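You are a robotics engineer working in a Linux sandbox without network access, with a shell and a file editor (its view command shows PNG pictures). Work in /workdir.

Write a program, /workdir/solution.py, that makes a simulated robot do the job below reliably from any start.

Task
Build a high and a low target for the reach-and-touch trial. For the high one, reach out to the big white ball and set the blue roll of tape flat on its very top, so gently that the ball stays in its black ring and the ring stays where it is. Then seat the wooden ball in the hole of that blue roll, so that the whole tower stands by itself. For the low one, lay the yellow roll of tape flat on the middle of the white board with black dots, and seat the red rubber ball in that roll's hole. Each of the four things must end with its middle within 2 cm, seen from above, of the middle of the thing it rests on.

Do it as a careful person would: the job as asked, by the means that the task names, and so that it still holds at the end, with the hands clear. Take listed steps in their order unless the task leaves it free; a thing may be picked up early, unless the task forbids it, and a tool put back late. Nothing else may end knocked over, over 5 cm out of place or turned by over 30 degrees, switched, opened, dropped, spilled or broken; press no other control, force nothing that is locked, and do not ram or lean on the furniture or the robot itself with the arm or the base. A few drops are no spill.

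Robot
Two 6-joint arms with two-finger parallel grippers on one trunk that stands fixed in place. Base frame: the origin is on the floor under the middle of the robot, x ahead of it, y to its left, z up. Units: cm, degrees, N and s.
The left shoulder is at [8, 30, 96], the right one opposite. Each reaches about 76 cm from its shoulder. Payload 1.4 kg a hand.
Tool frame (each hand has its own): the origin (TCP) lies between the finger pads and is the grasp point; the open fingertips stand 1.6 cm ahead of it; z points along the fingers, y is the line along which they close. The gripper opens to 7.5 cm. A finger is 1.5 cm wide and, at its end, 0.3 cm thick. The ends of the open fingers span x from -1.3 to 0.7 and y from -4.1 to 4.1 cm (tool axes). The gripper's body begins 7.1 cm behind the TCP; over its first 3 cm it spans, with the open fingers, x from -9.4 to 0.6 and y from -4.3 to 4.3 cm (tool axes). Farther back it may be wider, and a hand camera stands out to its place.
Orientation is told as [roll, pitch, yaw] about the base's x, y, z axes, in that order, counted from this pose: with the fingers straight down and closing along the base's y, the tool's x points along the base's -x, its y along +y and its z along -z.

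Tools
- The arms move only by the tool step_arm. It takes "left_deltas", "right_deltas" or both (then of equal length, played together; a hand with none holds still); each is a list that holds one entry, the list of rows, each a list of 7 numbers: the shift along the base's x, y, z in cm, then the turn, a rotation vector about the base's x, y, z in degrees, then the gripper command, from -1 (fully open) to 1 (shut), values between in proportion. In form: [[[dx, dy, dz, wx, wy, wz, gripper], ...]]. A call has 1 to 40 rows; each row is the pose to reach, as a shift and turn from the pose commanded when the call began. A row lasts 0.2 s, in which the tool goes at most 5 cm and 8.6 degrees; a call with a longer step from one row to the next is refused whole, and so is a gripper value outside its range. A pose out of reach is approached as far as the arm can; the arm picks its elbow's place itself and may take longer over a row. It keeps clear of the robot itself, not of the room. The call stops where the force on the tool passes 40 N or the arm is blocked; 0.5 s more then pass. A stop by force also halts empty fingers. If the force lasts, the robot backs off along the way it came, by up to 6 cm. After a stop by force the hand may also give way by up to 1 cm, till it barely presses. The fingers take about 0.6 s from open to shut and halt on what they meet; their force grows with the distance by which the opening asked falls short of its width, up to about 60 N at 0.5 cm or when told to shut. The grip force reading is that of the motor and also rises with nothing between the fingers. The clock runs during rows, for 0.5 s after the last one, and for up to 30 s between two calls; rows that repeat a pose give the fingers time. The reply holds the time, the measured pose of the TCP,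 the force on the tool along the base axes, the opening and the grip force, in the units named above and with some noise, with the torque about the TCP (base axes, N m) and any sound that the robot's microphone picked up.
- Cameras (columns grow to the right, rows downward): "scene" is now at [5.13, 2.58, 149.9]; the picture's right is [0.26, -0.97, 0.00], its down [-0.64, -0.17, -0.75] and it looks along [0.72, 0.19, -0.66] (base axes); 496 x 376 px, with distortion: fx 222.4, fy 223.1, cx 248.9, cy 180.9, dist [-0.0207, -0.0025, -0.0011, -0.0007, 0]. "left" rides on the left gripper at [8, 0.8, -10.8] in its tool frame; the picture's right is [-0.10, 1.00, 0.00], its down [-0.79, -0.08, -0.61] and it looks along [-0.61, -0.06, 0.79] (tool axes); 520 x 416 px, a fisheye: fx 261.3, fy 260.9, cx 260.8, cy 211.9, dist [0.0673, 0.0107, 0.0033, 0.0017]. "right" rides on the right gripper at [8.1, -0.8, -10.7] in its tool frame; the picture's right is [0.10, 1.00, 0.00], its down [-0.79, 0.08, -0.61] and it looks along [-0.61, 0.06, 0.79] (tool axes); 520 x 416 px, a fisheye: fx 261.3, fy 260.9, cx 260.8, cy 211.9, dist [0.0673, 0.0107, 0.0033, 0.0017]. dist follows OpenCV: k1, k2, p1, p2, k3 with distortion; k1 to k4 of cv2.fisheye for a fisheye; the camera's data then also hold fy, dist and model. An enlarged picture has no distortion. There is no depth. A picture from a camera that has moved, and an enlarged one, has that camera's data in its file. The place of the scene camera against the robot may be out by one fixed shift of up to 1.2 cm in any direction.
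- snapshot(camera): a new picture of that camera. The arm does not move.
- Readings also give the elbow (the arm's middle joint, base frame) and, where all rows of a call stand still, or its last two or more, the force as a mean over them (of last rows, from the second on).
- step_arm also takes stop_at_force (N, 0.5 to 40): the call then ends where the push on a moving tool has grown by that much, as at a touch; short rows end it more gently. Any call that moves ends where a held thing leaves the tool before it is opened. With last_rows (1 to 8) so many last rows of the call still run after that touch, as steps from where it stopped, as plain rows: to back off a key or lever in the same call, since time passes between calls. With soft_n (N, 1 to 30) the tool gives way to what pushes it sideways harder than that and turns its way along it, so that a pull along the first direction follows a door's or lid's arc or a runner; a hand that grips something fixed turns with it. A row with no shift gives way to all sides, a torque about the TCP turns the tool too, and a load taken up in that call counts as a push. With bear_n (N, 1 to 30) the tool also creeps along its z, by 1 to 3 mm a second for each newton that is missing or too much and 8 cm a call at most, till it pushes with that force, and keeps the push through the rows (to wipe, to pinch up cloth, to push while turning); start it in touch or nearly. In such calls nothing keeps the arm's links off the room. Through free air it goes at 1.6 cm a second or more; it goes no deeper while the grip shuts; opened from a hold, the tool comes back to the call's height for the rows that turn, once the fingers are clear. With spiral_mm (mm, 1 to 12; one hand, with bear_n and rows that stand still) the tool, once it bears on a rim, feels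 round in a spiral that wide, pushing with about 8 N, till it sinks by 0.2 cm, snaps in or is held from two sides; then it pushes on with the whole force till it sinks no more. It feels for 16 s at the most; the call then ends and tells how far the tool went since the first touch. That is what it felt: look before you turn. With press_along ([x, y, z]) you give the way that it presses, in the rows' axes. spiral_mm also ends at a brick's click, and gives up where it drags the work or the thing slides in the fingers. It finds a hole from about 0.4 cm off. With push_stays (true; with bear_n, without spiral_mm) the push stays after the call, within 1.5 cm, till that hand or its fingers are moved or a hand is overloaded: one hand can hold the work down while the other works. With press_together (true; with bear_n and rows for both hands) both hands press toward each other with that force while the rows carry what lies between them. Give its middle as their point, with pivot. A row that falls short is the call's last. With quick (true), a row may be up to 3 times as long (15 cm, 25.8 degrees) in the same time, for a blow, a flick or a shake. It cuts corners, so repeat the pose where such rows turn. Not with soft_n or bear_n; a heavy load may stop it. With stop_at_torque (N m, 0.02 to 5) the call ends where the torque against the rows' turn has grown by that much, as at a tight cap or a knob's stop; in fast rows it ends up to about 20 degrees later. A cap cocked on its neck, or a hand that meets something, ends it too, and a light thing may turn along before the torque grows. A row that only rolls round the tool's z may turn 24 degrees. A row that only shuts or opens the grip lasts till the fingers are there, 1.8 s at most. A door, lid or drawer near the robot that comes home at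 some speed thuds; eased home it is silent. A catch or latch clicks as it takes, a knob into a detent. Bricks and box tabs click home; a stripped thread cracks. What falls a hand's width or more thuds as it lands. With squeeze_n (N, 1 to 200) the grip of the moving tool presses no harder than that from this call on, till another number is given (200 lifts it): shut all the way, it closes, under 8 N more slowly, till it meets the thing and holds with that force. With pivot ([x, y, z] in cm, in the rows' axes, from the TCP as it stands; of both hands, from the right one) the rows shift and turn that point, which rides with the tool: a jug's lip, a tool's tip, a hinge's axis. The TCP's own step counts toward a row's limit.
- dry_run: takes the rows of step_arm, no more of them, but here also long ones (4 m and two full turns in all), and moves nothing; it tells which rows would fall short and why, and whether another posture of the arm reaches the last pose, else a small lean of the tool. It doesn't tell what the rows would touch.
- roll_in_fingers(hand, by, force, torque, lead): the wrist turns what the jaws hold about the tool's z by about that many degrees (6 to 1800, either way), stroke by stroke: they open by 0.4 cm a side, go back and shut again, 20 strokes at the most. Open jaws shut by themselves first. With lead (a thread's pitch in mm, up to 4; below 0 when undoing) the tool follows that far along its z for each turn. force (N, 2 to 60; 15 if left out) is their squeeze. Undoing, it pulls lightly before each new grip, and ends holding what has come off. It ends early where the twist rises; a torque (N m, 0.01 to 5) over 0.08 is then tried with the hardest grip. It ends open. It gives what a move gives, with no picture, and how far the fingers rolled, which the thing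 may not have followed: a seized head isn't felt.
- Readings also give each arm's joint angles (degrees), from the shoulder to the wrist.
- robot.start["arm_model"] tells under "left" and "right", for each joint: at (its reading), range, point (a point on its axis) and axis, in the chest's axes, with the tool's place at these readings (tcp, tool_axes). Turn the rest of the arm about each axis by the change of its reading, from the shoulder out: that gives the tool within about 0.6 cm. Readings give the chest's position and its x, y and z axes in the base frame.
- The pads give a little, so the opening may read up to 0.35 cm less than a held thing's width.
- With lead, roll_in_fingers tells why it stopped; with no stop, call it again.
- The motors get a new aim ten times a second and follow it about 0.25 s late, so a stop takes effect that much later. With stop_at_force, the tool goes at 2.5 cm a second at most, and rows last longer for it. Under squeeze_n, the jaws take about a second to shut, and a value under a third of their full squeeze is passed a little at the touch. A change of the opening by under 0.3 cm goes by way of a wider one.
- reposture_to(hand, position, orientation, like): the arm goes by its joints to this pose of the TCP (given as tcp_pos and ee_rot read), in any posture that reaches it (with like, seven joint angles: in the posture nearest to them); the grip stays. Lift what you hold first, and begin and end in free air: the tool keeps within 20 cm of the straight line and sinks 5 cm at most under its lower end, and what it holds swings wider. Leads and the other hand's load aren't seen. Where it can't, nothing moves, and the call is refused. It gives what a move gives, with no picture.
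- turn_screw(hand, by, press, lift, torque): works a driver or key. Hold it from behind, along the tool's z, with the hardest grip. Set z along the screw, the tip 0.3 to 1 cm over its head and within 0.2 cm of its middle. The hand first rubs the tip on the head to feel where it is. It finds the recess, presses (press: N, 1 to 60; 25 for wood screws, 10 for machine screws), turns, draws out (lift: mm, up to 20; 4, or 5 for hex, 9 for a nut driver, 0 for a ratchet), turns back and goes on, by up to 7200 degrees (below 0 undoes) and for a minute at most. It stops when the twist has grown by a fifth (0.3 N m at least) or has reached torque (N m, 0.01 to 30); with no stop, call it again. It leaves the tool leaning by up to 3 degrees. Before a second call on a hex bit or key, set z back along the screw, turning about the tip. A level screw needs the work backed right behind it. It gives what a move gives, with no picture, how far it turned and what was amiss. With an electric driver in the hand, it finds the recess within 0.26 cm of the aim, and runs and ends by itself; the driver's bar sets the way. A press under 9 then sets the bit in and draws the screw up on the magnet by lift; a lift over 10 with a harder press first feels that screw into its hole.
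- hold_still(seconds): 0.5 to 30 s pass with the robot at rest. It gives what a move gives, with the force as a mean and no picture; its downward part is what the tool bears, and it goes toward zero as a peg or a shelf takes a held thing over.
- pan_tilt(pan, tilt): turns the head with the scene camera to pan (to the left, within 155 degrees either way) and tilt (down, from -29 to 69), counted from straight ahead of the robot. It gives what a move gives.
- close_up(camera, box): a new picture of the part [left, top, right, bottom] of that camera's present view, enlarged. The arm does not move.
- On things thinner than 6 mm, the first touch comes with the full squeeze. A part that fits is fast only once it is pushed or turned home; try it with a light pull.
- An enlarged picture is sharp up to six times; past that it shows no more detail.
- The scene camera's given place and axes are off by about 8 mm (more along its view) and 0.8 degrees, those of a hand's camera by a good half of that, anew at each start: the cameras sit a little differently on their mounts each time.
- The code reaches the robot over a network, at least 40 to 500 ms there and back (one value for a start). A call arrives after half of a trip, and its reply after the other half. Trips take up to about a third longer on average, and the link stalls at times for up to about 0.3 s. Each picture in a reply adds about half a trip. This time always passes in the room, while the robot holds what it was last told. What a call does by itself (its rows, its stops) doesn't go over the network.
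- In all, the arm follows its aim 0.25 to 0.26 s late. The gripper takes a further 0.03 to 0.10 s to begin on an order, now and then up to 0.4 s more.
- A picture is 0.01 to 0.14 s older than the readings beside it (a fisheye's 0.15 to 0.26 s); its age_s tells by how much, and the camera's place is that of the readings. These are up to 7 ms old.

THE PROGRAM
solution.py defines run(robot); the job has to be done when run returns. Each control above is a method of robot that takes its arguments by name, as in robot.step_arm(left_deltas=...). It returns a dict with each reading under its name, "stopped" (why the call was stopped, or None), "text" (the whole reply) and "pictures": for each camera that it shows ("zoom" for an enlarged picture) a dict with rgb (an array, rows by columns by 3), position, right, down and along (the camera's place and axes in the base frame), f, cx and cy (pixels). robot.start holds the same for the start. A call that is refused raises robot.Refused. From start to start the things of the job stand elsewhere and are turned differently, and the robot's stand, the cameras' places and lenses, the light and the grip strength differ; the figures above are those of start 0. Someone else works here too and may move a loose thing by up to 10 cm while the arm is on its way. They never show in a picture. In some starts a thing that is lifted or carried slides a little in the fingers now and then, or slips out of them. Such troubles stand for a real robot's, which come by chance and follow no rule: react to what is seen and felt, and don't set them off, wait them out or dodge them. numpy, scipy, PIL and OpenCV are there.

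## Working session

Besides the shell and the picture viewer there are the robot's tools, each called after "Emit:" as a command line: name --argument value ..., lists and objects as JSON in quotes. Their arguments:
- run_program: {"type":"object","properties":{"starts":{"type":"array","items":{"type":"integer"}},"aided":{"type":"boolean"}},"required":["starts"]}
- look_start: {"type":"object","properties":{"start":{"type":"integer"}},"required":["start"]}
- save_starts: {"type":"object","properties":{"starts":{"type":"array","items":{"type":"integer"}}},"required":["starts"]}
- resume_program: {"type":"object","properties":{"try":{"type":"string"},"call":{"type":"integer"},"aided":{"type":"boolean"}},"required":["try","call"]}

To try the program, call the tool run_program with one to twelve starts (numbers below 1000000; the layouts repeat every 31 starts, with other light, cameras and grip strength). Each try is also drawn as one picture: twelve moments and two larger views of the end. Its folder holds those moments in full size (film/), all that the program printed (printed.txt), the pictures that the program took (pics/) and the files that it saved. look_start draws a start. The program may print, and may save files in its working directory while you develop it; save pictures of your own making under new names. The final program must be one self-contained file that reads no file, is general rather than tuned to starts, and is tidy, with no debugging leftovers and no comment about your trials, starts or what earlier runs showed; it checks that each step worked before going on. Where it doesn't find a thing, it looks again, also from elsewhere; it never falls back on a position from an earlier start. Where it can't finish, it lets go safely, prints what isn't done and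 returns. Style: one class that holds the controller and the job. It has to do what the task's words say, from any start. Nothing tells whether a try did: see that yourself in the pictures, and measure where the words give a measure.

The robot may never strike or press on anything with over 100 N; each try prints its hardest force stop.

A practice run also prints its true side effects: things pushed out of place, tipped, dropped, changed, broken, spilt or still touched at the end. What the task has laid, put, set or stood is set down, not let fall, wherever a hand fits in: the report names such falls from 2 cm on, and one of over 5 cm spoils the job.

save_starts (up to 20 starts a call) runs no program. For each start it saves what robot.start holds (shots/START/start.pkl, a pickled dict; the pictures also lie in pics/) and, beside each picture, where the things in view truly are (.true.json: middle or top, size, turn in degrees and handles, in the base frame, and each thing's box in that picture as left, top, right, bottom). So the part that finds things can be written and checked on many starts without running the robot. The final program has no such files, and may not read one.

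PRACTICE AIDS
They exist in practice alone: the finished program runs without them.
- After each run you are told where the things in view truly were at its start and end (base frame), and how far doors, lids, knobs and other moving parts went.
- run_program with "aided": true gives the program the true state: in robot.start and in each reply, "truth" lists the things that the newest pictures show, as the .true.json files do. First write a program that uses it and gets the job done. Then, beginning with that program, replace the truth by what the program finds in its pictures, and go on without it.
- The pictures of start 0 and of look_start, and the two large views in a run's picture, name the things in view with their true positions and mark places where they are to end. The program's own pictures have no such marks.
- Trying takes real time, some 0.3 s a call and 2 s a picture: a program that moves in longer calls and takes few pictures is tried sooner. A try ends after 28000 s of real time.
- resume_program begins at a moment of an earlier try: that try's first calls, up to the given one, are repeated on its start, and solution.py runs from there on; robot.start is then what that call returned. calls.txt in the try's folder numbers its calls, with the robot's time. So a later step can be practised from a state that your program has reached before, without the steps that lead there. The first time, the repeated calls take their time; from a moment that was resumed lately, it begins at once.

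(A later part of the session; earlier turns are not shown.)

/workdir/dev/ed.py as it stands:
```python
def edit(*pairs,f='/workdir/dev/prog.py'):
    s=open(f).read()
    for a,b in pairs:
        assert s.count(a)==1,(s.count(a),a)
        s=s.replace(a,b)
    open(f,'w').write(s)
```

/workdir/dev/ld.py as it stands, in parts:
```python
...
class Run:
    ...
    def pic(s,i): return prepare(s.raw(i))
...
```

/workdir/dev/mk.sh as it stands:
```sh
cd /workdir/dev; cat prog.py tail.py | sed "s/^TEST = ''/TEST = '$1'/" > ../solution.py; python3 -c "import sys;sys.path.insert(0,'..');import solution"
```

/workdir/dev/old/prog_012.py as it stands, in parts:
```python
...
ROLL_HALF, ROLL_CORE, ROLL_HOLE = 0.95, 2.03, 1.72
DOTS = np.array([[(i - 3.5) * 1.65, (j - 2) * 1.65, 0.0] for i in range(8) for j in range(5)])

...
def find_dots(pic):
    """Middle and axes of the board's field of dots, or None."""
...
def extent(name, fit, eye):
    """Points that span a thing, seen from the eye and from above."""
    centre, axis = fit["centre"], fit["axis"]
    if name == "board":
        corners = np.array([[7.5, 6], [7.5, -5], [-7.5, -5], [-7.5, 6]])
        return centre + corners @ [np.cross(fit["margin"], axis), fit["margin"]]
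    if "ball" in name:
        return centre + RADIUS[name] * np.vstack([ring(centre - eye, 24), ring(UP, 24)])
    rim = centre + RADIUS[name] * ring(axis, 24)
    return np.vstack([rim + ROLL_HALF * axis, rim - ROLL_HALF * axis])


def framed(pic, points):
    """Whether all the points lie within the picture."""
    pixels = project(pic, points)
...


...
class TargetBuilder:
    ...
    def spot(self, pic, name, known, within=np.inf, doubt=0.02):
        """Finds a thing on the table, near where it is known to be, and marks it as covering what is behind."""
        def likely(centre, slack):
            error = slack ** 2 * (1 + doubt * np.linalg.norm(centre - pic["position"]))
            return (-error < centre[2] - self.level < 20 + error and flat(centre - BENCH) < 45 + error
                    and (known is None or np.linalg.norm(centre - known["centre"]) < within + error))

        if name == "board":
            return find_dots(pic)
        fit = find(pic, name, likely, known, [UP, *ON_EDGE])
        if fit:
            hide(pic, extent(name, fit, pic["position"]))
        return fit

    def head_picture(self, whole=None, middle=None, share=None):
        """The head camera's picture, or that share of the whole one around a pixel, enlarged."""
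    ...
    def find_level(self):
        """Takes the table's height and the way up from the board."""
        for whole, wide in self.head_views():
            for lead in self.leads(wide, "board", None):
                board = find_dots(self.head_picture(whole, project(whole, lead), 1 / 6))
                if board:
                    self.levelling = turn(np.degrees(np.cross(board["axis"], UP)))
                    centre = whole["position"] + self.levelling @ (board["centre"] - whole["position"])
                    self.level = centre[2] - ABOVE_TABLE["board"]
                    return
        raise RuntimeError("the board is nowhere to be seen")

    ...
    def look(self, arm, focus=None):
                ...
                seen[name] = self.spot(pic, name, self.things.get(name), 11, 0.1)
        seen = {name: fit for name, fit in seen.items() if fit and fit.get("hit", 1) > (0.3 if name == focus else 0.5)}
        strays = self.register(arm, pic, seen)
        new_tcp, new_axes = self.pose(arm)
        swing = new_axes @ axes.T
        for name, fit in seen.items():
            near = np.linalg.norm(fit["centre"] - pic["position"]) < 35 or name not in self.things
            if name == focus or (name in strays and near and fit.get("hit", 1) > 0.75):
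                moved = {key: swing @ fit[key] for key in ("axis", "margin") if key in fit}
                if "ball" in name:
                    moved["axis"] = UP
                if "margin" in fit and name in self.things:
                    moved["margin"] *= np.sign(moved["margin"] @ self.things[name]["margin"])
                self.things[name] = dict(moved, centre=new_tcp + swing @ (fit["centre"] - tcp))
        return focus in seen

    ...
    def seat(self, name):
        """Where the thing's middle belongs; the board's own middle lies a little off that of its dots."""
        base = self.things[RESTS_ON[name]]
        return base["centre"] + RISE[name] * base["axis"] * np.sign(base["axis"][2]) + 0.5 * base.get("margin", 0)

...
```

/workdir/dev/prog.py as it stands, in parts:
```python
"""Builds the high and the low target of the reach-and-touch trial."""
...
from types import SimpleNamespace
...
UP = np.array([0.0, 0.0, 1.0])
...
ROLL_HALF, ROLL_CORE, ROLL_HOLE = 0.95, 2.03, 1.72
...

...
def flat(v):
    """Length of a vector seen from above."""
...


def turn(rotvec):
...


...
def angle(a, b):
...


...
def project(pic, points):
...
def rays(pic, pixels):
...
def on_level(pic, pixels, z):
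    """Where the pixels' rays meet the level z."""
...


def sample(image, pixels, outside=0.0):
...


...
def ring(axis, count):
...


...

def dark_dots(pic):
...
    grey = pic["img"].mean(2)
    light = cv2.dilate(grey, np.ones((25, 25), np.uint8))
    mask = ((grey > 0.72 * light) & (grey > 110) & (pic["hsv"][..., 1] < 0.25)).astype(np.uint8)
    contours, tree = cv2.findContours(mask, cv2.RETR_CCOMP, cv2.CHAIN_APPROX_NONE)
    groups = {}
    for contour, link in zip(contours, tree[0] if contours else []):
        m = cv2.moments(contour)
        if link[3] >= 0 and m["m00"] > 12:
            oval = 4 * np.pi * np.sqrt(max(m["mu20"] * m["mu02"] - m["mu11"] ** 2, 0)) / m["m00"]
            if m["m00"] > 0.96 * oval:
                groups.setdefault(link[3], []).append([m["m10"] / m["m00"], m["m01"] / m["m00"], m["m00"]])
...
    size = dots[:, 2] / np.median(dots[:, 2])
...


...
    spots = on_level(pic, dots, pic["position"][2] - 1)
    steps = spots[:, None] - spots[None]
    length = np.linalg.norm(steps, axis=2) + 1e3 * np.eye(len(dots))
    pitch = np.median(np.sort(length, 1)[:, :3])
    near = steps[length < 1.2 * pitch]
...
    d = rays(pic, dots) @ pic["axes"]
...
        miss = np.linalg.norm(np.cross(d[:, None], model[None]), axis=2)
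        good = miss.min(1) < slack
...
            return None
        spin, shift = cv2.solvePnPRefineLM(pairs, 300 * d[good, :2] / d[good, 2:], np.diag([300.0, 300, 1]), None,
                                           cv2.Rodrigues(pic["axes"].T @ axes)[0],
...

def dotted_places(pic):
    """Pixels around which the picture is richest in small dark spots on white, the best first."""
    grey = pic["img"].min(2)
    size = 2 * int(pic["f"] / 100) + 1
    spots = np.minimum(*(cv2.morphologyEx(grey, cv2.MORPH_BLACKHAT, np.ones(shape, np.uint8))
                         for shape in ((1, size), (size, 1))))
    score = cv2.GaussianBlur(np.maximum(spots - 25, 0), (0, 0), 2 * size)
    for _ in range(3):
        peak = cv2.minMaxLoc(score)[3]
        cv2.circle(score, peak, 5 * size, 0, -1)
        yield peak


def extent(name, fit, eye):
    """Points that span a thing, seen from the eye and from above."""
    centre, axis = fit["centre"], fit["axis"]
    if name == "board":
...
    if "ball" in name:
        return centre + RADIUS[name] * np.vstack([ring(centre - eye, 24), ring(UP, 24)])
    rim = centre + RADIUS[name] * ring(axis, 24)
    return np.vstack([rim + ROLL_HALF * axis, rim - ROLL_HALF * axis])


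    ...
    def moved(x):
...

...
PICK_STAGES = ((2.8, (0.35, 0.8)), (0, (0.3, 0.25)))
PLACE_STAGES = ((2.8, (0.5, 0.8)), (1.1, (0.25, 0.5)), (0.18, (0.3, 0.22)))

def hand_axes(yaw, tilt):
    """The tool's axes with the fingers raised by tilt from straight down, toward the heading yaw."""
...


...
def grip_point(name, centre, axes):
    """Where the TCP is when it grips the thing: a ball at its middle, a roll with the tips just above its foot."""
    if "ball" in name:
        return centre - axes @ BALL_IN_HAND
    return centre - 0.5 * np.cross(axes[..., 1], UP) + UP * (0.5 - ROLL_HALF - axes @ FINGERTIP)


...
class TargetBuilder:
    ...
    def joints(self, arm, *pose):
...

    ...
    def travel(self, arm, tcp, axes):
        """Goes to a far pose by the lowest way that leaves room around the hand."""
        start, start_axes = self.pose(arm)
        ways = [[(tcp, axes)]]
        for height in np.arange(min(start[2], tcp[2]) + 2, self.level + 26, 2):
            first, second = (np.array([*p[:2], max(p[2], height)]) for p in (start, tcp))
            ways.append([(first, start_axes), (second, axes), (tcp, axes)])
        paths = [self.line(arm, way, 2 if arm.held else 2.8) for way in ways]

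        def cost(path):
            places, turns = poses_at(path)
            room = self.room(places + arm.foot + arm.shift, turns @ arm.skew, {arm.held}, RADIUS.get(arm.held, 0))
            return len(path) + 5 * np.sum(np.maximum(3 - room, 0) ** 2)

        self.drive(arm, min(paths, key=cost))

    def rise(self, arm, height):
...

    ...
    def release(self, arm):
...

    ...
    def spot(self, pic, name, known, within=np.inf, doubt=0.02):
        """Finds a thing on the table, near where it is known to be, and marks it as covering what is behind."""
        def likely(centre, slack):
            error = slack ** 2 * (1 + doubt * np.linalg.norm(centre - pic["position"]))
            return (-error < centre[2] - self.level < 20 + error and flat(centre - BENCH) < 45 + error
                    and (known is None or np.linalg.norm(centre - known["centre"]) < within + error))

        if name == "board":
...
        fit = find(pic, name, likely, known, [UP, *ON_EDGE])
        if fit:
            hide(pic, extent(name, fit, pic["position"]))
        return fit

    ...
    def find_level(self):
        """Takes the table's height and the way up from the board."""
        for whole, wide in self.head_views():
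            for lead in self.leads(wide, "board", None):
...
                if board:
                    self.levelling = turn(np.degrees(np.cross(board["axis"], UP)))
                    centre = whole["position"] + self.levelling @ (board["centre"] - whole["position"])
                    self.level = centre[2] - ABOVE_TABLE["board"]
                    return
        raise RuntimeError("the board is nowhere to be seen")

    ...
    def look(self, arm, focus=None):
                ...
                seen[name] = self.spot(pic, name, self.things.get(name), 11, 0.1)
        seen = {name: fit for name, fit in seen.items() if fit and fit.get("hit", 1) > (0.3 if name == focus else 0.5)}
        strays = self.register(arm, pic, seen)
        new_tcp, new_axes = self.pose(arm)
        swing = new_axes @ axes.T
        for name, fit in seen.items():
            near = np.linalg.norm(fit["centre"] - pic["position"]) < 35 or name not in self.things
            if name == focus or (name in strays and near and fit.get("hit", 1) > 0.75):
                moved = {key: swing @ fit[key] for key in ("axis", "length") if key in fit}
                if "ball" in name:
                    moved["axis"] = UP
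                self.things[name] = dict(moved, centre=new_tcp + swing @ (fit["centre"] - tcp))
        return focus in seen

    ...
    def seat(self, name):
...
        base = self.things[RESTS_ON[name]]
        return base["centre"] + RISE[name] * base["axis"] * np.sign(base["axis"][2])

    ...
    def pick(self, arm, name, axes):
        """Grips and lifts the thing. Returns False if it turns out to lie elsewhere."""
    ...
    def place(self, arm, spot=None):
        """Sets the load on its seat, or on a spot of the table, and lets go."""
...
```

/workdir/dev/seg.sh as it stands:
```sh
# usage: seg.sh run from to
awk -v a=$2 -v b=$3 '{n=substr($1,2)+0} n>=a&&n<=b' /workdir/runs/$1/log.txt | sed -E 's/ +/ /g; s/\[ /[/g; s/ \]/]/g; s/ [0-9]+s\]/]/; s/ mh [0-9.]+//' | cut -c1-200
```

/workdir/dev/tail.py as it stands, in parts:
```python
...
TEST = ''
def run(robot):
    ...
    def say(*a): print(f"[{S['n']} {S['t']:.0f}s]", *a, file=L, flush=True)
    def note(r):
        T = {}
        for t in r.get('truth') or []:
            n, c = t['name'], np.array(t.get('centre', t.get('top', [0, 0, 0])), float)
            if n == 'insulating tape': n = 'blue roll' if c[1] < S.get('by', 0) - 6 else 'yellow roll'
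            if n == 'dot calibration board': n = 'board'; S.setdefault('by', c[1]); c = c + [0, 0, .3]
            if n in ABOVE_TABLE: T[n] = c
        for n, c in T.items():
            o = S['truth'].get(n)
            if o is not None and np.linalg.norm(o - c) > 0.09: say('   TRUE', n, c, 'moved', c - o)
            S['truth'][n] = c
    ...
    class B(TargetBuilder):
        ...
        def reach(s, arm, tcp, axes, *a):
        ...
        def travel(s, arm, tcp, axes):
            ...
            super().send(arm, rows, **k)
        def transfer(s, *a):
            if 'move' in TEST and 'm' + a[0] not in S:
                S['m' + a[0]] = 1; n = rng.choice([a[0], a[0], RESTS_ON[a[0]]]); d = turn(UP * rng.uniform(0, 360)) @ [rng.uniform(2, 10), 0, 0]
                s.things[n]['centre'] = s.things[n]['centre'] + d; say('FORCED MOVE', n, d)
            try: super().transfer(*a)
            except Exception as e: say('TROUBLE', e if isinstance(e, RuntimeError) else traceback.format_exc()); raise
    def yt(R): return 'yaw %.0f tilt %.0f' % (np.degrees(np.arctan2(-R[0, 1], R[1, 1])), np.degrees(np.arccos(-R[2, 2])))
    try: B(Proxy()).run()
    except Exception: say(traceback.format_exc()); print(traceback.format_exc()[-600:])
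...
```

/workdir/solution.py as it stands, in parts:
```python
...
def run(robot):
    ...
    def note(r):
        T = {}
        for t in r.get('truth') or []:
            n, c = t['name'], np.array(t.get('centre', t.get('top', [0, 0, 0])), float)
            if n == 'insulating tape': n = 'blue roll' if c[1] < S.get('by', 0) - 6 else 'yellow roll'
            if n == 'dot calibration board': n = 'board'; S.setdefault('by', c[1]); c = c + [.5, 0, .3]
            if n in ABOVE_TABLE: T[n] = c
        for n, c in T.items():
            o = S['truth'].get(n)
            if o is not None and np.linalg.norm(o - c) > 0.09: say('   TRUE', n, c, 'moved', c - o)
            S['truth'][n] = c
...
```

View /workdir/pics/a.png

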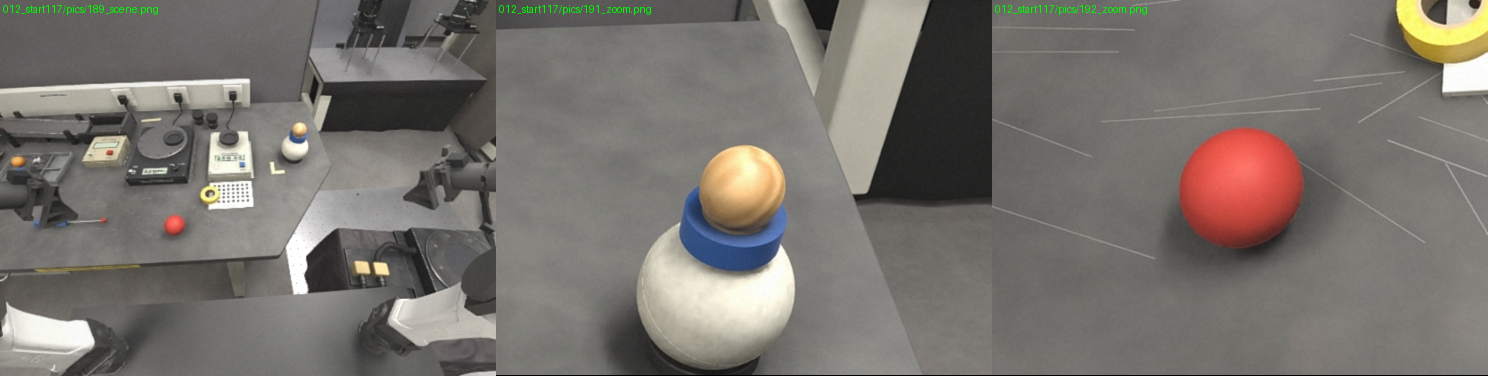

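```bash
cd /workdir/dev && cp prog.py old/prog_012.py && cat > /tmp/e.py <<'E'
import sys; sys.path.insert(0,'/workdir/dev')
from ed import edit
s=open('/workdir/dev/prog.py').read()
old=s[s.index('def dark_dots(pic):'):s.index('def dotted_places(pic):')]
new='''def dark_dots(pic):
    """The white patch with the most dark spots in it, as a mask, and the middles of those spots."""
    grey = pic["img"].mean(2)
    light = cv2.dilate(grey, np.ones((25, 25), np.uint8))
    mask = ((grey > 0.72 * light) & (grey > 110) & (pic["hsv"][..., 1] < 0.25)).astype(np.uint8)
    contours, tree = cv2.findContours(mask, cv2.RETR_CCOMP, cv2.CHAIN_APPROX_NONE)
    groups = {}
    for contour, link in zip(contours, tree[0] if contours else []):
        m = cv2.moments(contour)
        if link[3] >= 0 and m["m00"] > 12:
            oval = 4 * np.pi * np.sqrt(max(m["mu20"] * m["mu02"] - m["mu11"] ** 2, 0)) / m["m00"]
            if m["m00"] > 0.96 * oval:
                groups.setdefault(link[3], []).append([m["m10"] / m["m00"], m["m01"] / m["m00"], m["m00"]])
    if not groups:
        return mask, []
    patch = max(groups, key=lambda index: len(groups[index]))
    dots = np.array(groups[patch])
    size = dots[:, 2] / np.median(dots[:, 2])
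    return cv2.fillPoly(np.zeros_like(grey), [contours[patch]], 1.0), dots[(size > 0.45) & (size < 3), :2]


def fit_lattice(pic, dots):
    """One dot's place, the axes of the square lattice, and the dots' places on it; None if they form no lattice."""
    spots = on_level(pic, dots, pic["position"][2] - 1)
    steps = spots[:, None] - spots[None]
    length = np.linalg.norm(steps, axis=2) + 1e3 * np.eye(len(dots))
    pitch = np.median(np.sort(length, 1)[:, :3])
    near = steps[length < 1.2 * pitch]
    axes = turn(UP * np.degrees(np.angle(np.sum((near[:, 0] + 1j * near[:, 1]) ** 4))) / 4)
    origin = pic["position"] + (spots[length.sum(1).argmin()] - pic["position"]) * DOT_PITCH / pitch
    lattice = DOT_PITCH * np.mgrid[-7:8, -7:8, 0:1].reshape(3, -1).T
    d = rays(pic, dots) @ pic["axes"]
    for slack in (0.5, 0.4, 0.25, 0.12):
        model = (origin + lattice @ axes.T - pic["position"]) @ pic["axes"]
        miss = np.linalg.norm(np.cross(d[:, None], model[None]), axis=2)
        good = miss.min(1) < slack
        pairs = lattice[miss.argmin(1)[good]]
        if good.sum() < 12 or np.ptp(pairs[:, :2], axis=0).min() < 1.5 * DOT_PITCH:
            return None
        spin, shift = cv2.solvePnPRefineLM(pairs, 300 * d[good, :2] / d[good, 2:], np.diag([300.0, 300, 1]), None,
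                                           cv2.Rodrigues(pic["axes"].T @ axes)[0],
                                           ((origin - pic["position"]) @ pic["axes"])[:, None].copy())
        origin, axes = pic["position"] + pic["axes"] @ shift[:, 0], pic["axes"] @ cv2.Rodrigues(spin)[0]
    return (origin, axes, pairs) if good.mean() >= 0.8 and angle(axes[:, 2], UP) < 15 else None


def find_board(pic):
    """The board's middle, normal and long way: where it holds all dots and best fills the white patch. Or None."""
    patch, dots = dark_dots(pic)
    lattice = fit_lattice(pic, dots) if len(dots) >= 12 else None
    if lattice is None:
        return None
    origin, axes, found = lattice
    rim = ring(UP, 60)
    rim /= np.abs(rim).max(1, keepdims=True)
    places = []
    for quarter, dot in product(turn(np.outer(np.arange(4), 90 * UP)), DOTS):
        local = found @ quarter + dot
        if (local > DOTS.min(0) - 0.1).all() and (local < DOTS.max(0) + 0.1).all():
            frame = axes @ quarter
            inner, outer = (sample(patch, project(pic, origin + (rim * (BOARD_HALF + grow) - dot) @ frame.T)).mean()
                            for grow in (-0.5, 0.7))
            places.append((inner - outer, dict(centre=origin - frame @ dot, axis=frame[:, 2], length=frame[:, 0])))
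    score, board = max(places, key=lambda place: place[0], default=(0, None))
    rivals = [other for other, fit in places if flat(fit["centre"] - board["centre"]) > 0.1]
    return board if score > max([0.15, *rivals]) + 0.05 else None


'''
edit((old,new),
('from itertools import combinations','from itertools import combinations, product'),
('''DOTS = np.array([[(i - 3.5) * 1.65, (j - 2) * 1.65, 0.0] for i in range(8) for j in range(5)])''',
'''BOARD_HALF, DOT_PITCH = np.array([7.5, 5.5, 0.0]), 1.65
DOTS = np.array([[(i - 3.5) * DOT_PITCH, (j - 2) * DOT_PITCH - 0.5, 0.0] for i in range(8) for j in range(5)])'''),
('''        corners = np.array([[7.5, 6], [7.5, -5], [-7.5, -5], [-7.5, 6]])
        return centre + corners @ [np.cross(fit["margin"], axis), fit["margin"]]''',
'''        corners = BOARD_HALF[:2] * [[1, 1], [1, -1], [-1, -1], [-1, 1]]
        return centre + corners @ [fit["length"], np.cross(axis, fit["length"])]'''),
('return find_dots(pic)','return find_board(pic)'),
('board = find_dots(self','board = find_board(self'),
('''for key in ("axis", "margin") if key in fit}''','''for key in ("axis", "length") if key in fit}'''),
('''                if "margin" in fit and name in self.things:
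                    moved["margin"] *= np.sign(moved["margin"] @ self.things[name]["margin"])
''',''),
('''        """Where the thing's middle belongs; the board's own middle lies a little off that of its dots."""''','''        """Where the thing's middle belongs."""'''),
(''' + 0.5 * base.get("margin", 0)''',''),
)
edit(("c = c + [.5, 0, .3]","c = c + [0, 0, .3]"),f='/workdir/dev/tail.py')
E
python3 /tmp/e.py && cat > /tmp/a.py <<'E'
import sys; sys.path.insert(0,'/workdir/dev');sys.path.insert(0,'/workdir/dev/old')
from ld import *
import prog_012 as O, collections
cv2.setNumThreads(1)
N=collections.Counter();out=[]
for d in sorted(glob.glob('/workdir/runs/01[012]*')):
    r=Run(os.path.basename(d))
    for i in r.file:
        p=r.pic(i);a=O.find_dots(p);b=find_board(p)
        k=('hand' if p.get('model')=='fisheye' else 'head',a is not None,b is not None)
        e=np.linalg.norm(a['centre']+.5*a['margin']-b['centre']) if a and b else 0
        N[k+(bool(e>.15),)]+=1
        if e>.15 or (a is None)!=(b is None):
            if e>.15 or b is None: print(d[-8:],i,k,round(e,2),round(p['f']))
            im=p['rgb'].copy();f=b or dict(a,length=np.cross(a['margin'],a['axis']))
            cv2.polylines(im,[np.round(project(p,extent('board',f,None))).astype(np.int32)],True,(0,255,0) if b else (255,0,0),2)
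            out.append((e>.15 or b is None,cv2.resize(im,(190,150),interpolation=cv2.INTER_AREA)))
print(N)
out=[o for k,o in sorted(out,key=lambda o:-o[0])][:56];out+=[out[0]*0]*(-len(out)%8)
Image.fromarray(np.vstack([np.hstack(out[i:i+8]) for i in range(0,len(out),8)])).save('/workdir/pics/a.png')
E
time OMP_NUM_THREADS=1 python3 /tmp/a.py | tail -30
```

```text
_start11 123 ('hand', True, False) 0 261
_start12 90 ('hand', True, True) 1.0 261
0_start2 28 ('hand', True, True) 1.0 261
0_start2 30 ('hand', True, True) 1.0 261
start107 54 ('hand', True, True) 1.0 261
start108 229 ('hand', True, False) 0 261
start114 56 ('hand', True, True) 1.0 261
start115 99 ('hand', True, True) 1.0 261
start116 192 ('hand', True, False) 0 261
start116 243 ('hand', True, False) 0 261
start116 245 ('hand', True, False) 0 261
start117 123 ('hand', True, True) 1.0 261
Counter({('head', False, False, False): 464, ('hand', False, False, False): 407, ('head', True, True, False): 267, ('hand', True, True, False): 218, ('head', False, True, False): 104, ('hand', False, True, False): 57, ('hand', True, True, True): 7, ('hand', True, False, False): 5})Traceback (most recent call last):
  File "/tmp/a.py", line 19, in <module>
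    out=[o for k,o in sorted(out,key=lambda o:-o[0])][:56];out+=[out[0]*0]*(-len(out)%8)
                      ~~~~~~^^^^^^^^^^^^^^^^^^^^^^^^
  File "/tmp/a.py", line 19, in <lambda>
    out=[o for k,o in sorted(out,key=lambda o:-o[0])][:56];out+=[out[0]*0]*(-len(out)%8)
                                              ^^^^^
TypeError: The numpy boolean negative, the `-` operator, is not supported, use the `~` operator or the logical_not function instead.

real	1m44.397s
user	1m38.784s
sys	0m4.437s
```

View /workdir/pics/a.png

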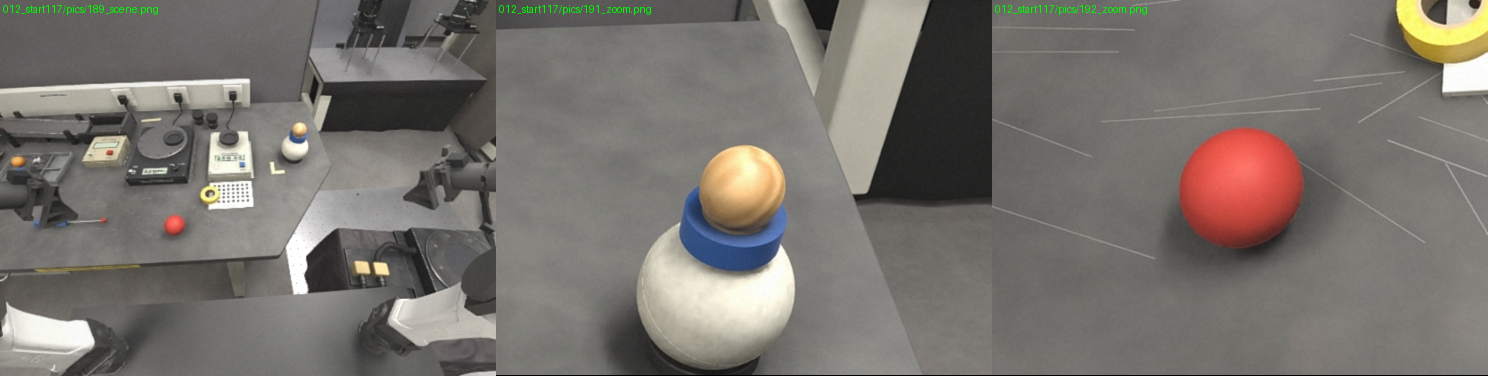

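```bash
cd /workdir/dev && sed -i "s/key=lambda o:-o\[0\]/key=lambda o:-int(o[0])/; s/N\[k+(bool(e>.15),)\]+=1/N[k+(bool(b and np.cross(b['axis'],b['length'])[0]>-.9),)]+=1/; s/out.append((e>.15 or b is None,/out.append((2*int(e>.15 or b is None)+(k[0]=='hand' and i%3>0),/; s/if e>.15 or b is None: print.*/pass/" /tmp/a.py && OMP_NUM_THREADS=1 python3 /tmp/a.py | tail -3
```

```text
Counter({('head', False, False, False): 464, ('hand', False, False, False): 407, ('head', True, True, False): 267, ('hand', True, True, False): 225, ('head', False, True, False): 103, ('hand', False, True, False): 57, ('hand', True, False, False): 5, ('head', False, True, True): 1})
```

View /workdir/pics/a.png

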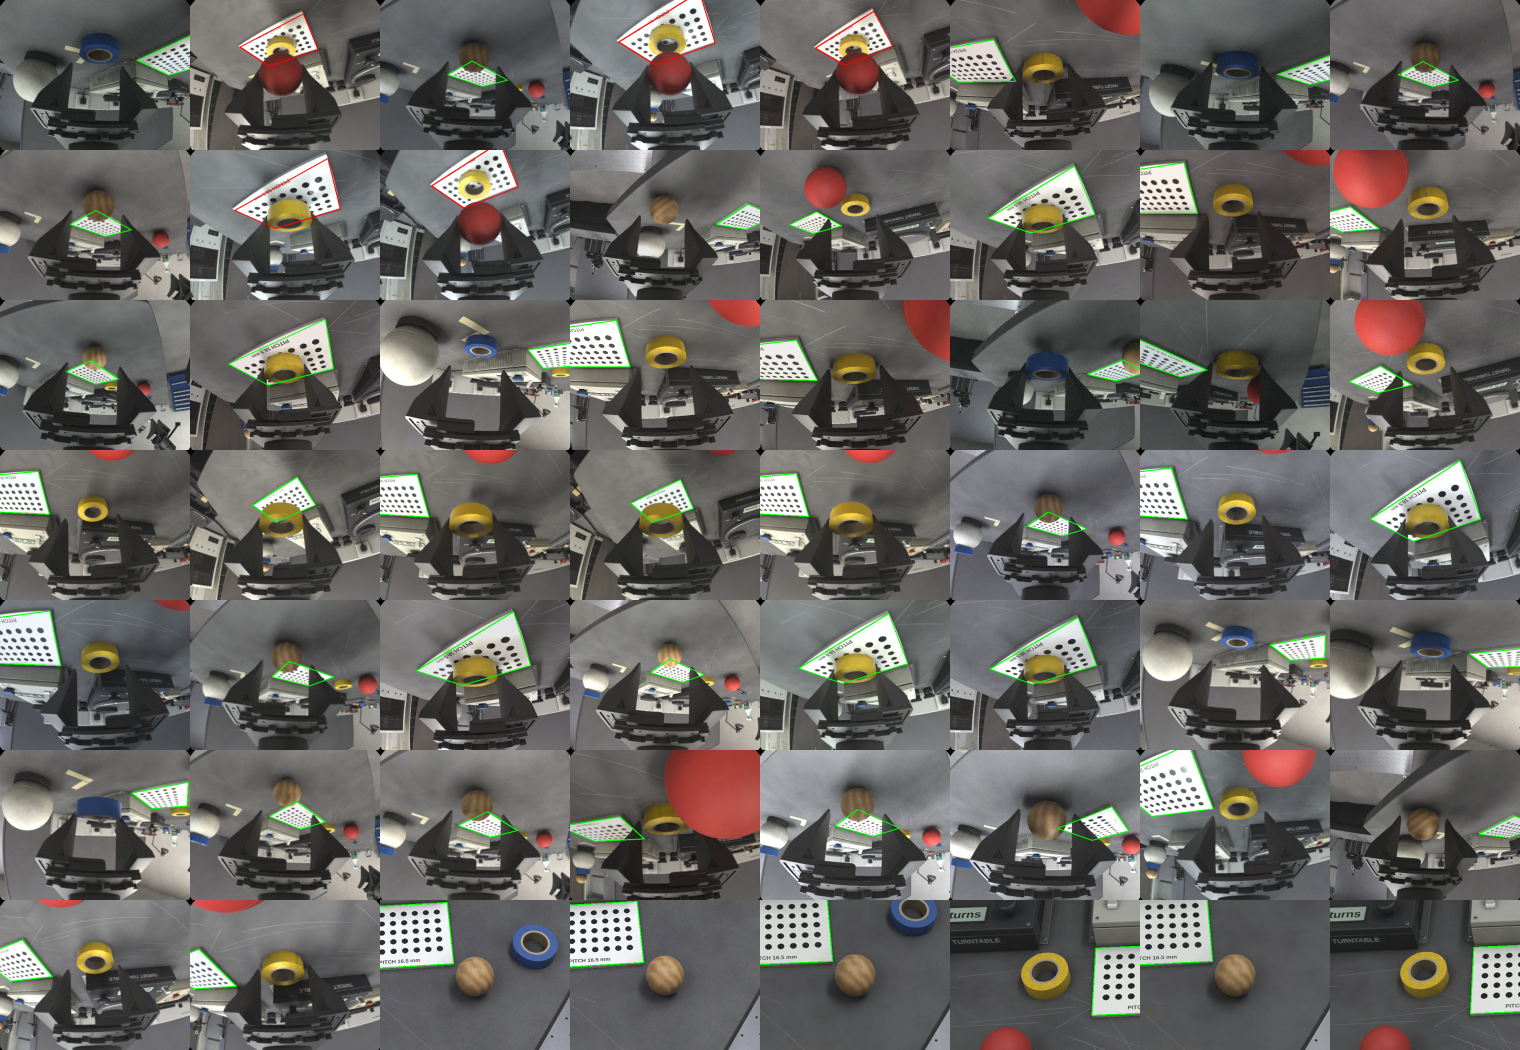

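```bash
cd /workdir/dev && cat > /tmp/e.py <<'E'
import sys; sys.path.insert(0,'/workdir/dev')
from ed import edit
edit(('''    pitch = np.median(np.sort(length, 1)[:, :3])
    near = steps[length < 1.2 * pitch]
''','''    near = steps[length < 1.2 * np.median(np.sort(length, 1)[:, :2])]
    pitch = np.median(np.linalg.norm(near, axis=1))
'''),
('''    origin = pic["position"] + (spots[length.sum(1).argmin()] - pic["position"]) * DOT_PITCH / pitch
''','''    cells = (steps @ axes)[..., :2] / pitch
    anchor = np.minimum(np.linalg.norm(cells - np.round(cells), axis=2), 0.3).sum(1).argmin()
    origin = pic["position"] + (spots[anchor] - pic["position"]) * DOT_PITCH / pitch
'''),
('''                board = find_board(self.head_picture(whole, project(whole, lead), 1 / 6))
                if board:''','''                pic = self.head_picture(whole, project(whole, lead), 1 / 6)
                board = find_board(pic)
                if board and not framed(pic, extent("board", board, pic["position"])):
                    board = find_board(self.head_picture(whole, project(whole, board["centre"]), 1 / 6))
                if board:'''),
)
E
python3 /tmp/e.py; cat > /tmp/a.py <<'E'
import sys; sys.path.insert(0,'/workdir/dev');sys.path.insert(0,'/workdir/dev/old')
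from ld import *
import prog_012 as O, collections
from multiprocessing import Pool
cv2.setNumThreads(1)
def one(d):
    r=Run(os.path.basename(d));N=collections.Counter()
    for i in r.file:
        p=r.pic(i);a=O.find_dots(p);b=find_board(p)
        k=('hand' if p.get('model')=='fisheye' else 'head',a is not None,b is not None,bool(b and np.cross(b['axis'],b['length'])[0]>-.9))
        N[k]+=1
        if k[3] or (a and not b): print(d[-12:],i,k,len(dark_dots(p)[1]),b and framed(p,extent('board',b,None)),round(p['f']))
    return N
print(sum(Pool(2).map(one,sorted(glob.glob('/workdir/runs/01[012]*'))),collections.Counter()))
E
OMP_NUM_THREADS=1 python3 /tmp/a.py
```

```text
012_start116 52 ('head', False, True, True) 15 False 1506
011_start113 83 ('hand', True, False, False) 34 None 261
011_start113 92 ('hand', True, False, False) 15 None 261
Counter({('head', False, False, False): 464, ('hand', False, False, False): 406, ('head', True, True, False): 267, ('hand', True, True, False): 228, ('head', False, True, False): 103, ('hand', False, True, False): 58, ('hand', True, False, False): 2, ('head', False, True, True): 1})
```

```bash
cd /workdir/dev && cat > /tmp/a.py <<'E'
import sys; sys.path.insert(0,'/workdir/dev')
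import prog,inspect
from ld import *
src=inspect.getsource(prog.fit_lattice).replace("        pairs = lattice","        print(slack,good.sum(),len(good),axes[:,2]);pairs = lattice")
exec(src,prog.__dict__)
r=Run('011_start113')
for i in(83,92): print(prog.find_board(r.pic(i)))
E
python3 /tmp/a.py; sh seg.sh 011_start113 83 83
```

```text
0.5 29 34 [0. 0. 1.]
0.4 24 34 [ 0.02 -0.02  1.  ]
0.25 15 34 [ 0.03 -0.03  1.  ]
0.12 7 34 [ 0.02 -0.02  1.  ]
None
0.5 12 15 [0. 0. 1.]
0.4 14 15 [ 0.05 -0.04  1.  ]
0.25 14 15 [ 0.03 -0.04  1.  ]
0.12 9 15 [ 0.03 -0.04  1.  ]
None
[83] look left tcp [51.36 17.84 88.43] skew [0.45 -4.7 0.42] shift [-0.18 0.72 2.37] w 7.49 
[83] ye[0. -0.04 -0.01]1.00 re[-0.02 0.02 0.03]0.51
[83] HOMED True [-0.09 -0.09 0.05]
```

```bash
cd /workdir/dev && cat > /tmp/e.py <<'E'
import sys; sys.path.insert(0,'/workdir/dev')
from ed import edit
edit(('''def fit_lattice(pic, dots):
    """One dot's place, the axes of the square lattice, and the dots' places on it; None if they form no lattice."""
    spots = on_level(pic, dots, pic["position"][2] - 1)
''','''def fit_lattice(pic, dots, slope):
    """Fits a square lattice, from a plane turned by slope: one dot's place, the axes and the dots' cells, or None."""
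    spots = rays(pic, dots) @ slope
    spots /= np.maximum(-spots[:, 2:], 0.02)
'''),
('''    origin = pic["position"] + (spots[anchor] - pic["position"]) * DOT_PITCH / pitch
''','''    origin, axes = pic["position"] + slope @ spots[anchor] * DOT_PITCH / pitch, slope @ axes
'''),
('''    lattice = fit_lattice(pic, dots) if len(dots) >= 12 else None
''','''    if len(dots) < 12:
        return None
    lattice = next(filter(None, (fit_lattice(pic, dots, turn(4 * way)) for way in (0 * UP, *ring(UP, 6)))), None)
'''),
)
E
python3 /tmp/e.py; cat > /tmp/b.py <<'E'
import sys; sys.path.insert(0,'/workdir/dev')
from ld import *
r=Run('011_start113')
for i in(83,92): print(find_board(r.pic(i)))
E
python3 /tmp/b.py; sh seg.sh 012_start115 74 83 | grep -v reach | cut -c1-170;  sh seg.sh 012_start117 75 78 | cut -c1-170; grep -h -A4 "FORCED" ../runs/012*/log.txt | grep "FORCED\|TRUE" | sed -E 's/ +/ /g'
```

```text
{'centre': array([54.75,  3.69, 84.54]), 'axis': array([0.08, 0.01, 1.  ]), 'length': array([-0.01,  1.  , -0.01])}
{'centre': array([54.7 ,  3.54, 84.71]), 'axis': array([0.09, 0.  , 1.  ]), 'length': array([-0.01,  1.  , -0.  ])}
[74] look right tcp [59.94 -17.4 104.42] skew [0.97 -0.42 -0.62] shift [-2.36 -0.02 1.81] w 5.95 load [0.72 0. 1.1] tilt 56.3 side 0.7 hit 0.62
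[74] wh[-0.01 -0.03 0.01]0.70
[74] HOMED False [3.64 0.01 -5.46]
[74] HOME blue roll -> white ball yaw 7 tilt 55 [63.46 -17.4 98.92] q [12.51 39.71 54.23 17.77 -3.12 -3.53] room 9.7
[75] TRUE blue roll [61.9 -17.6 102.] moved [-0.5 -0.5 0.3]
[76] look right tcp [59.35 -17.92 104.74] skew [0.97 -0.38 -0.62] shift [-2.39 -0.02 1.75] w 5.95 load [0.69 -0.01 1.16] tilt 56.1 side 0.4 hit 0.59
[76] wh[0.01 -0. 0.02]0.64
[77] TRUE blue roll [65.3 -17.1 99.2] moved [3.4 0.5 -2.8]
[78] look right tcp [62.78 -17.37 101.95] skew [0.97 -0.29 -0.62] shift [-2.36 -0.01 1.79] w 5.95 load [0.68 -0.01 1.16] tilt 56.1 side 0.7 hit 0.55
[78] wh[-0.01 -0. -0.02]0.60
[79] TRUE blue roll [65.7 -17.2 97.2] moved [0.4 -0.1 -2.]
[80] look right tcp [63.19 -17.52 99.98] skew [0.94 -0.28 -0.61] shift [-2.35 -0.05 1.8] w 5.95 load [0.69 -0.01 1.16] tilt 56.0 side 1.0 hit 0.64
[80] wh[-0. 0.03 -0.01]0.57
[81] TRUE blue roll [66. -17.2 96.5] moved [0.3 0. -0.7]
[82] look right tcp [63.46 -17.46 99.28] skew [0.87 -0.28 -0.57] shift [-2.33 -0.15 1.8] w 5.95 load [0.71 -0.01 1.14] tilt 55.9 side 1.1 hit 0.59
[82] wh[-0.02 0.09 0.]0.56
[82] HOMED True [-0.06 0.18 -0.33]
[83] TRUE blue roll [66. -17.2 95.9] moved [0. 0. -0.6]
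[83] GRIP 7.47 0.1 [63.58 -17.46 99.12]
[75] look right tcp [64.8 -21.61 97.43] skew [-0.57 -3.81 0.07] shift [-1.34 0.6 0.7] w 5.94 load [0.25 0.01 0.8] tilt 51.9 side 0.4 hit 0.72
[75] wh[-0.03 0.1 -0.02]0.91
[76] TRUE blue roll [65.9 -22.1 96.3] moved [0. 0.1 -0.9]
[76] reach [64.81 -21.43 96.47] err [0.03 0.02 0.06] [0.03 -0.11 0.05] calls 1
[77] look right tcp [64.86 -21.46 96.52] skew [-0.61 -3.8 0.08] shift [-1.32 0.56 0.69] w 5.94 load [0.26 0.01 0.81] tilt 51.8 side 0.2 hit 0.74
[77] wh[-0.02 0.04 0.01]0.73
[77] HOMED True [-0.03 0.09 -0.23]
[78] TRUE blue roll [65.9 -22.1 95.9] moved [0. 0. -0.4]
[78] GRIP 7.49 0.0 [64.88 -21.45 96.5]
[41 59s] FORCED DROP blue roll 9
[42 62s] TRUE blue roll [ 52.7 -14.1 85.9] moved [-2. -5.6 -5.6]
[104 142s] FORCED DROP wooden ball 5
[105 144s] TRUE wooden ball [41.5 -4.4 87.5] moved [ 2.6 -1.7 -5.9]
[164 223s] FORCED DROP yellow roll 6
[165 226s] TRUE yellow roll [46.2 14.2 86.5] moved [ 1.8 -7.4 -5.5]
[221 297s] FORCED DROP red ball 4
[222 300s] TRUE red ball [38. 21.3 88. ] moved [ 2.6 -3.9 -6.1]
[33 60s] FORCED DROP blue roll 10
[34 64s] TRUE blue roll [ 53.4 -22.2 85.9] moved [ 0.1 -1.6 -6. ]
[99 164s] FORCED DROP wooden ball 5
[100 167s] TRUE wooden ball [46.6 -9.4 87.5] moved [ 2.8 -1.9 -5.9]
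[159 261s] FORCED DROP yellow roll 5
[160 265s] TRUE yellow roll [48.4 15.7 85.9] moved [-1.7 -0.7 -6. ]
[214 352s] FORCED DROP red ball 1
[215 354s] TRUE red ball [40.6 20.4 88. ] moved [ 0. -0.1 -5.7]
[32 53s] FORCED DROP blue roll 5
[33 56s] TRUE blue roll [ 46. -20. 85.9] moved [ 3.1 -0.7 -6.4]
[98 138s] FORCED DROP wooden ball 7
[99 141s] TRUE wooden ball [ 46.5 -16.8 87.5] moved [ 7.6 -9. -5.8]
[100 143s] TRUE wooden ball [ 48.4 -20.9 87.5] moved [ 1.9 -4.1 0. ]
[158 219s] FORCED DROP yellow roll 9
[159 223s] TRUE yellow roll [48.4 9.9 86.5] moved [ -0.4 -11.5 -5.2]
```

```bash
cd /workdir/dev && cat > /tmp/e.py <<'E'
import sys; sys.path.insert(0,'/workdir/dev')
from ed import edit
edit(('UP * (0.5 - ROLL_HALF','UP * (0.4 - ROLL_HALF'),
('(0.18, (0.3, 0.22)))','(0.14, (0.3, 0.2)))'),
('2 if arm.held else 2.8','1.4 if arm.held else 2.8'))
edit(('''        def transfer(s, *a):
''','''        def transfer(s, *a):
            if 'edge' in TEST and a[0] == 'yellow roll' and 'edge' not in S:
                S['edge'] = 1; arm = s.arms[0]; s.pick(arm, a[0], hand_axes(-25, 40)); A = hand_axes(rng.uniform(-15, 15), -42)
                spot = s.things['red ball']['centre'] + [-3, 13, .5]
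                s.travel(arm, spot + 6 * UP, A)
                for h in (2, 0, 0): s.reach(arm, spot + h * UP - A @ arm.load['centre'], A)
                say('FORCED EDGE', s.joints(arm)); s.release(arm); s.rise(arm, 8); return
'''),f='/workdir/dev/tail.py')
E
python3 /tmp/e.py; sh mk.sh "move edge"
```

```text
(no output)
```

Emit:
run_program --starts '[118,119,121]' --aided true

```text
start 118: the program ran to its end; ended at 390 s after 222 calls; force stops 0; side effects: insulating tape doesn't lie flat; picture: runs/013_start118/film.png
truly, at the start (base frame, cm): insulating tape middle [52.6, -19.0, 85.9], turned -75.0 degrees; white ball middle [66.0, -22.0, 90.2], turned -90.0 degrees; wooden ball middle [40.0, -7.0, 87.5], turned -90.0 degrees; insulating tape middle [48.2, 20.6, 85.9], turned -175.0 degrees; dot calibration board middle [49.0, 3.0, 85.3], turned -90.0 degrees; red ball middle [37.0, 20.0, 88.0], turned -90.0 degrees; speed dial middle [57.8, 22.0, 91.0], turned to -50.0 degrees (shut -50.0, open 50.0); rubber ball ring middle [66.0, -22.0, 85.7], turned -90.0 degrees; touch probe middle [41.0, 53.9, 86.0], turned -90.0 degrees; touch meter switch middle [58.3, 7.8, 91.0], turned to 25.0 degrees (shut -25.0, open 25.0); turntable platter middle [72.5, 28.2, 90.6], turned to 0.0 degrees (shut 0.0, open 360.0); zero button middle [57.9, -1.5, 90.9], slid to -0.0 (shut 0.0, open 0.4); reset button middle [68.0, 48.5, 89.9], slid to -0.0 (shut 0.0, open 0.4); roll timer switch middle [67.3, 55.5, 90.0], turned to -25.0 degrees (shut -25.0, open 25.0); touch meter cup middle [71.0, 3.0, 92.0], slid to 0.0 (shut -0.1, open 0.6)
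truly, at the end (base frame, cm): insulating tape middle [66.6, -22.0, 95.8], turned -41.0 degrees; white ball middle [66.0, -22.0, 90.2], turned -90.0 degrees; wooden ball middle [66.9, -22.1, 98.6], turned -114.0 degrees; insulating tape middle [49.0, 2.9, 86.5], turned 132.0 degrees; dot calibration board middle [49.0, 3.0, 85.3], turned -90.0 degrees; red ball middle [49.0, 2.9, 89.9], turned -105.0 degrees; touch probe middle [41.0, 53.9, 86.0], turned -90.0 degrees; turntable switch middle [57.2, 37.0, 90.5], turned to -25.0 degrees (shut -25.0, open 25.0); speed dial middle [57.8, 22.0, 91.0], turned to -50.0 degrees (shut -50.0, open 50.0); reset button middle [68.0, 48.5, 89.9], slid to -0.0 (shut 0.0, open 0.4); roll timer switch middle [67.3, 55.5, 90.0], turned to -25.0 degrees (shut -25.0, open 25.0); rubber ball ring middle [66.0, -22.0, 85.7], turned -90.0 degrees; turntable platter middle [72.5, 28.2, 90.6], turned to 0.0 degrees (shut 0.0, open 360.0); touch meter switch middle [58.3, 7.8, 91.0], turned to 25.0 degrees (shut -25.0, open 25.0); blue ball middle [60.2, 77.5, 88.2], turned -90.0 degrees
truly, parts that move: speed dial turns from -50 (shut) to 50 (open) degrees: -50 at the start, -50 to -50 on the way, -50 at the end; touch meter switch turns from -25 (shut) to 25 (open) degrees: 25 at the start, 25 to 25 on the way, 25 at the end; turntable platter turns from 0 (shut) to 360 (open) degrees: 0 at the start, 0 to 0 on the way, 0 at the end; zero button slides from 0 (shut) to 4 (open) mm: -0 at the start, -0 to -0 on the way, -0 at the end; reset button slides from 0 (shut) to 4 (open) mm: -0 at the start, -0 to -0 on the way, -0 at the end; roll timer switch turns from -25 (shut) to 25 (open) degrees: -25 at the start, -25 to -25 on the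 way, -25 at the end; touch meter cup slides from -1 (shut) to 6 (open) mm: 0 at the start, 0 to 0 on the way, 0 at the end; turntable switch turns from -25 (shut) to 25 (open) degrees: -25 at the start, -25 to -25 on the way, -25 at the end

start 119: the program ran to its end; ended at 307 s after 170 calls; force stops 0; side effects: none; picture: runs/013_start119/film.png
truly, at the start (base frame, cm): insulating tape middle [56.2, -18.8, 85.9], turned 28.0 degrees; white ball middle [71.0, -22.0, 90.2], turned -90.0 degrees; wooden ball middle [45.0, -7.0, 87.5], turned -90.0 degrees; insulating tape middle [51.3, 21.4, 85.9], turned -30.0 degrees; dot calibration board middle [54.0, 3.0, 85.3], turned -90.0 degrees; red ball middle [42.0, 20.0, 88.0], turned -90.0 degrees; turntable switch middle [62.2, 37.0, 90.5], turned to -25.0 degrees (shut -25.0, open 25.0); speed dial middle [62.8, 22.0, 91.0], turned to -50.0 degrees (shut -50.0, open 50.0); touch probe middle [46.0, 53.9, 86.0], turned -90.0 degrees; rubber ball ring middle [71.0, -22.0, 85.7], turned -90.0 degrees; touch meter switch middle [63.3, 7.8, 91.0], turned to 25.0 degrees (shut -25.0, open 25.0); zero button middle [62.9, -1.5, 90.9], slid to -0.0 (shut 0.0, open 0.4); turntable platter middle [77.5, 28.2, 90.6], turned to 0.0 degrees (shut 0.0, open 360.0); reset button middle [73.0, 48.5, 89.9], slid to -0.0 (shut 0.0, open 0.4); roll timer switch middle [72.3, 55.5, 90.0], turned to -25.0 degrees (shut -25.0, open 25.0)
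truly, at the end (base frame, cm): insulating tape middle [70.9, -22.1, 95.9], turned 14.0 degrees; white ball middle [71.0, -22.0, 90.2], turned -90.0 degrees; wooden ball middle [70.8, -22.2, 98.6], turned -116.0 degrees; insulating tape middle [53.8, 3.0, 86.5], turned -36.0 degrees; dot calibration board middle [54.0, 3.0, 85.3], turned -90.0 degrees; red ball middle [53.8, 3.0, 89.9], turned -106.0 degrees; touch probe middle [46.0, 53.9, 86.0], turned -90.0 degrees; speed dial middle [62.8, 22.0, 91.0], turned to -50.0 degrees (shut -50.0, open 50.0); reset button middle [73.0, 48.5, 89.9], slid to -0.0 (shut 0.0, open 0.4)
truly, parts that move: turntable switch turns from -25 (shut) to 25 (open) degrees: -25 at the start, -25 to -25 on the way, -25 at the end; speed dial turns from -50 (shut) to 50 (open) degrees: -50 at the start, -50 to -50 on the way, -50 at the end; touch meter switch turns from -25 (shut) to 25 (open) degrees: 25 at the start, 25 to 25 on the way, 25 at the end; zero button slides from 0 (shut) to 4 (open) mm: -0 at the start, -0 to -0 on the way, -0 at the end; turntable platter turns from 0 (shut) to 360 (open) degrees: 0 at the start, 0 to 0 on the way, 0 at the end; reset button slides from 0 (shut) to 4 (open) mm: -0 at the start, -0 to -0 on the way, -0 at the end; roll timer switch turns from -25 (shut) to 25 (open) degrees: -25 at the start, -25 to -25 on the way, -25 at the end; touch meter cup slides from -1 (shut) to 6 (open) mm: 0 at the start, 0 to 0 on the way, 0 at the end
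Trouble: a move was refused: row 35 steps farther than a row can; nothing moved.

start 121: the program ran to its end; ended at 297 s after 179 calls; force stops 0; side effects: none; picture: runs/013_start121/film.png
truly, at the start (base frame, cm): insulating tape middle [58.3, -16.2, 85.9], turned -45.0 degrees; white ball middle [71.0, -22.0, 90.2], turned -90.0 degrees; wooden ball middle [45.0, -7.0, 87.5], turned -90.0 degrees; insulating tape middle [53.1, 19.4, 85.9], turned 88.0 degrees; dot calibration board middle [54.0, 3.0, 85.3], turned -90.0 degrees; red ball middle [42.0, 20.0, 88.0], turned -90.0 degrees; turntable switch middle [62.2, 37.0, 90.5], turned to -25.0 degrees (shut -25.0, open 25.0); speed dial middle [62.8, 22.0, 91.0], turned to -50.0 degrees (shut -50.0, open 50.0); touch probe middle [46.0, 53.9, 86.0], turned -90.0 degrees; rubber ball ring middle [71.0, -22.0, 85.7], turned -90.0 degrees; touch meter switch middle [63.3, 7.8, 91.0], turned to 25.0 degrees (shut -25.0, open 25.0); zero button middle [62.9, -1.5, 90.9], slid to -0.0 (shut 0.0, open 0.4); turntable platter middle [77.5, 28.2, 90.6], turned to 0.0 degrees (shut 0.0, open 360.0); reset button middle [73.0, 48.5, 89.9], slid to -0.0 (shut 0.0, open 0.4); roll timer switch middle [72.3, 55.5, 90.0], turned to -25.0 degrees (shut -25.0, open 25.0)
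truly, at the end (base frame, cm): insulating tape middle [71.1, -21.7, 95.9], turned -90.0 degrees; white ball middle [71.0, -22.0, 90.2], turned -90.0 degrees; wooden ball middle [71.2, -21.5, 98.6], turned -109.0 degrees; insulating tape middle [53.9, 3.0, 86.5], turned 75.0 degrees; dot calibration board middle [54.0, 3.0, 85.3], turned -90.0 degrees; red ball middle [53.9, 3.0, 89.9], turned -105.0 degrees; touch probe middle [46.0, 53.9, 86.0], turned -90.0 degrees; turntable switch middle [62.2, 37.0, 90.5], turned to -25.0 degrees (shut -25.0, open 25.0); speed dial middle [62.8, 22.0, 91.0], turned to -50.0 degrees (shut -50.0, open 50.0); reset button middle [73.0, 48.5, 89.9], slid to -0.0 (shut 0.0, open 0.4); roll timer switch middle [72.3, 55.5, 90.0], turned to -25.0 degrees (shut -25.0, open 25.0)
truly, parts that move: turntable switch turns from -25 (shut) to 25 (open) degrees: -25 at the start, -25 to -25 on the way, -25 at the end; speed dial turns from -50 (shut) to 50 (open) degrees: -50 at the start, -50 to -50 on the way, -50 at the end; touch meter switch turns from -25 (shut) to 25 (open) degrees: 25 at the start, 25 to 25 on the way, 25 at the end; zero button slides from 0 (shut) to 4 (open) mm: -0 at the start, -0 to -0 on the way, -0 at the end; turntable platter turns from 0 (shut) to 360 (open) degrees: 0 at the start, 0 to 0 on the way, 0 at the end; reset button slides from 0 (shut) to 4 (open) mm: -0 at the start, -0 to -0 on the way, -0 at the end; roll timer switch turns from -25 (shut) to 25 (open) degrees: -25 at the start, -25 to -25 on the way, -25 at the end; touch meter cup slides from -1 (shut) to 6 (open) mm: 0 at the start, 0 to 0 on the way, 0 at the end
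Trouble: a move was refused: row 35 steps farther than a row can; nothing moved.
```

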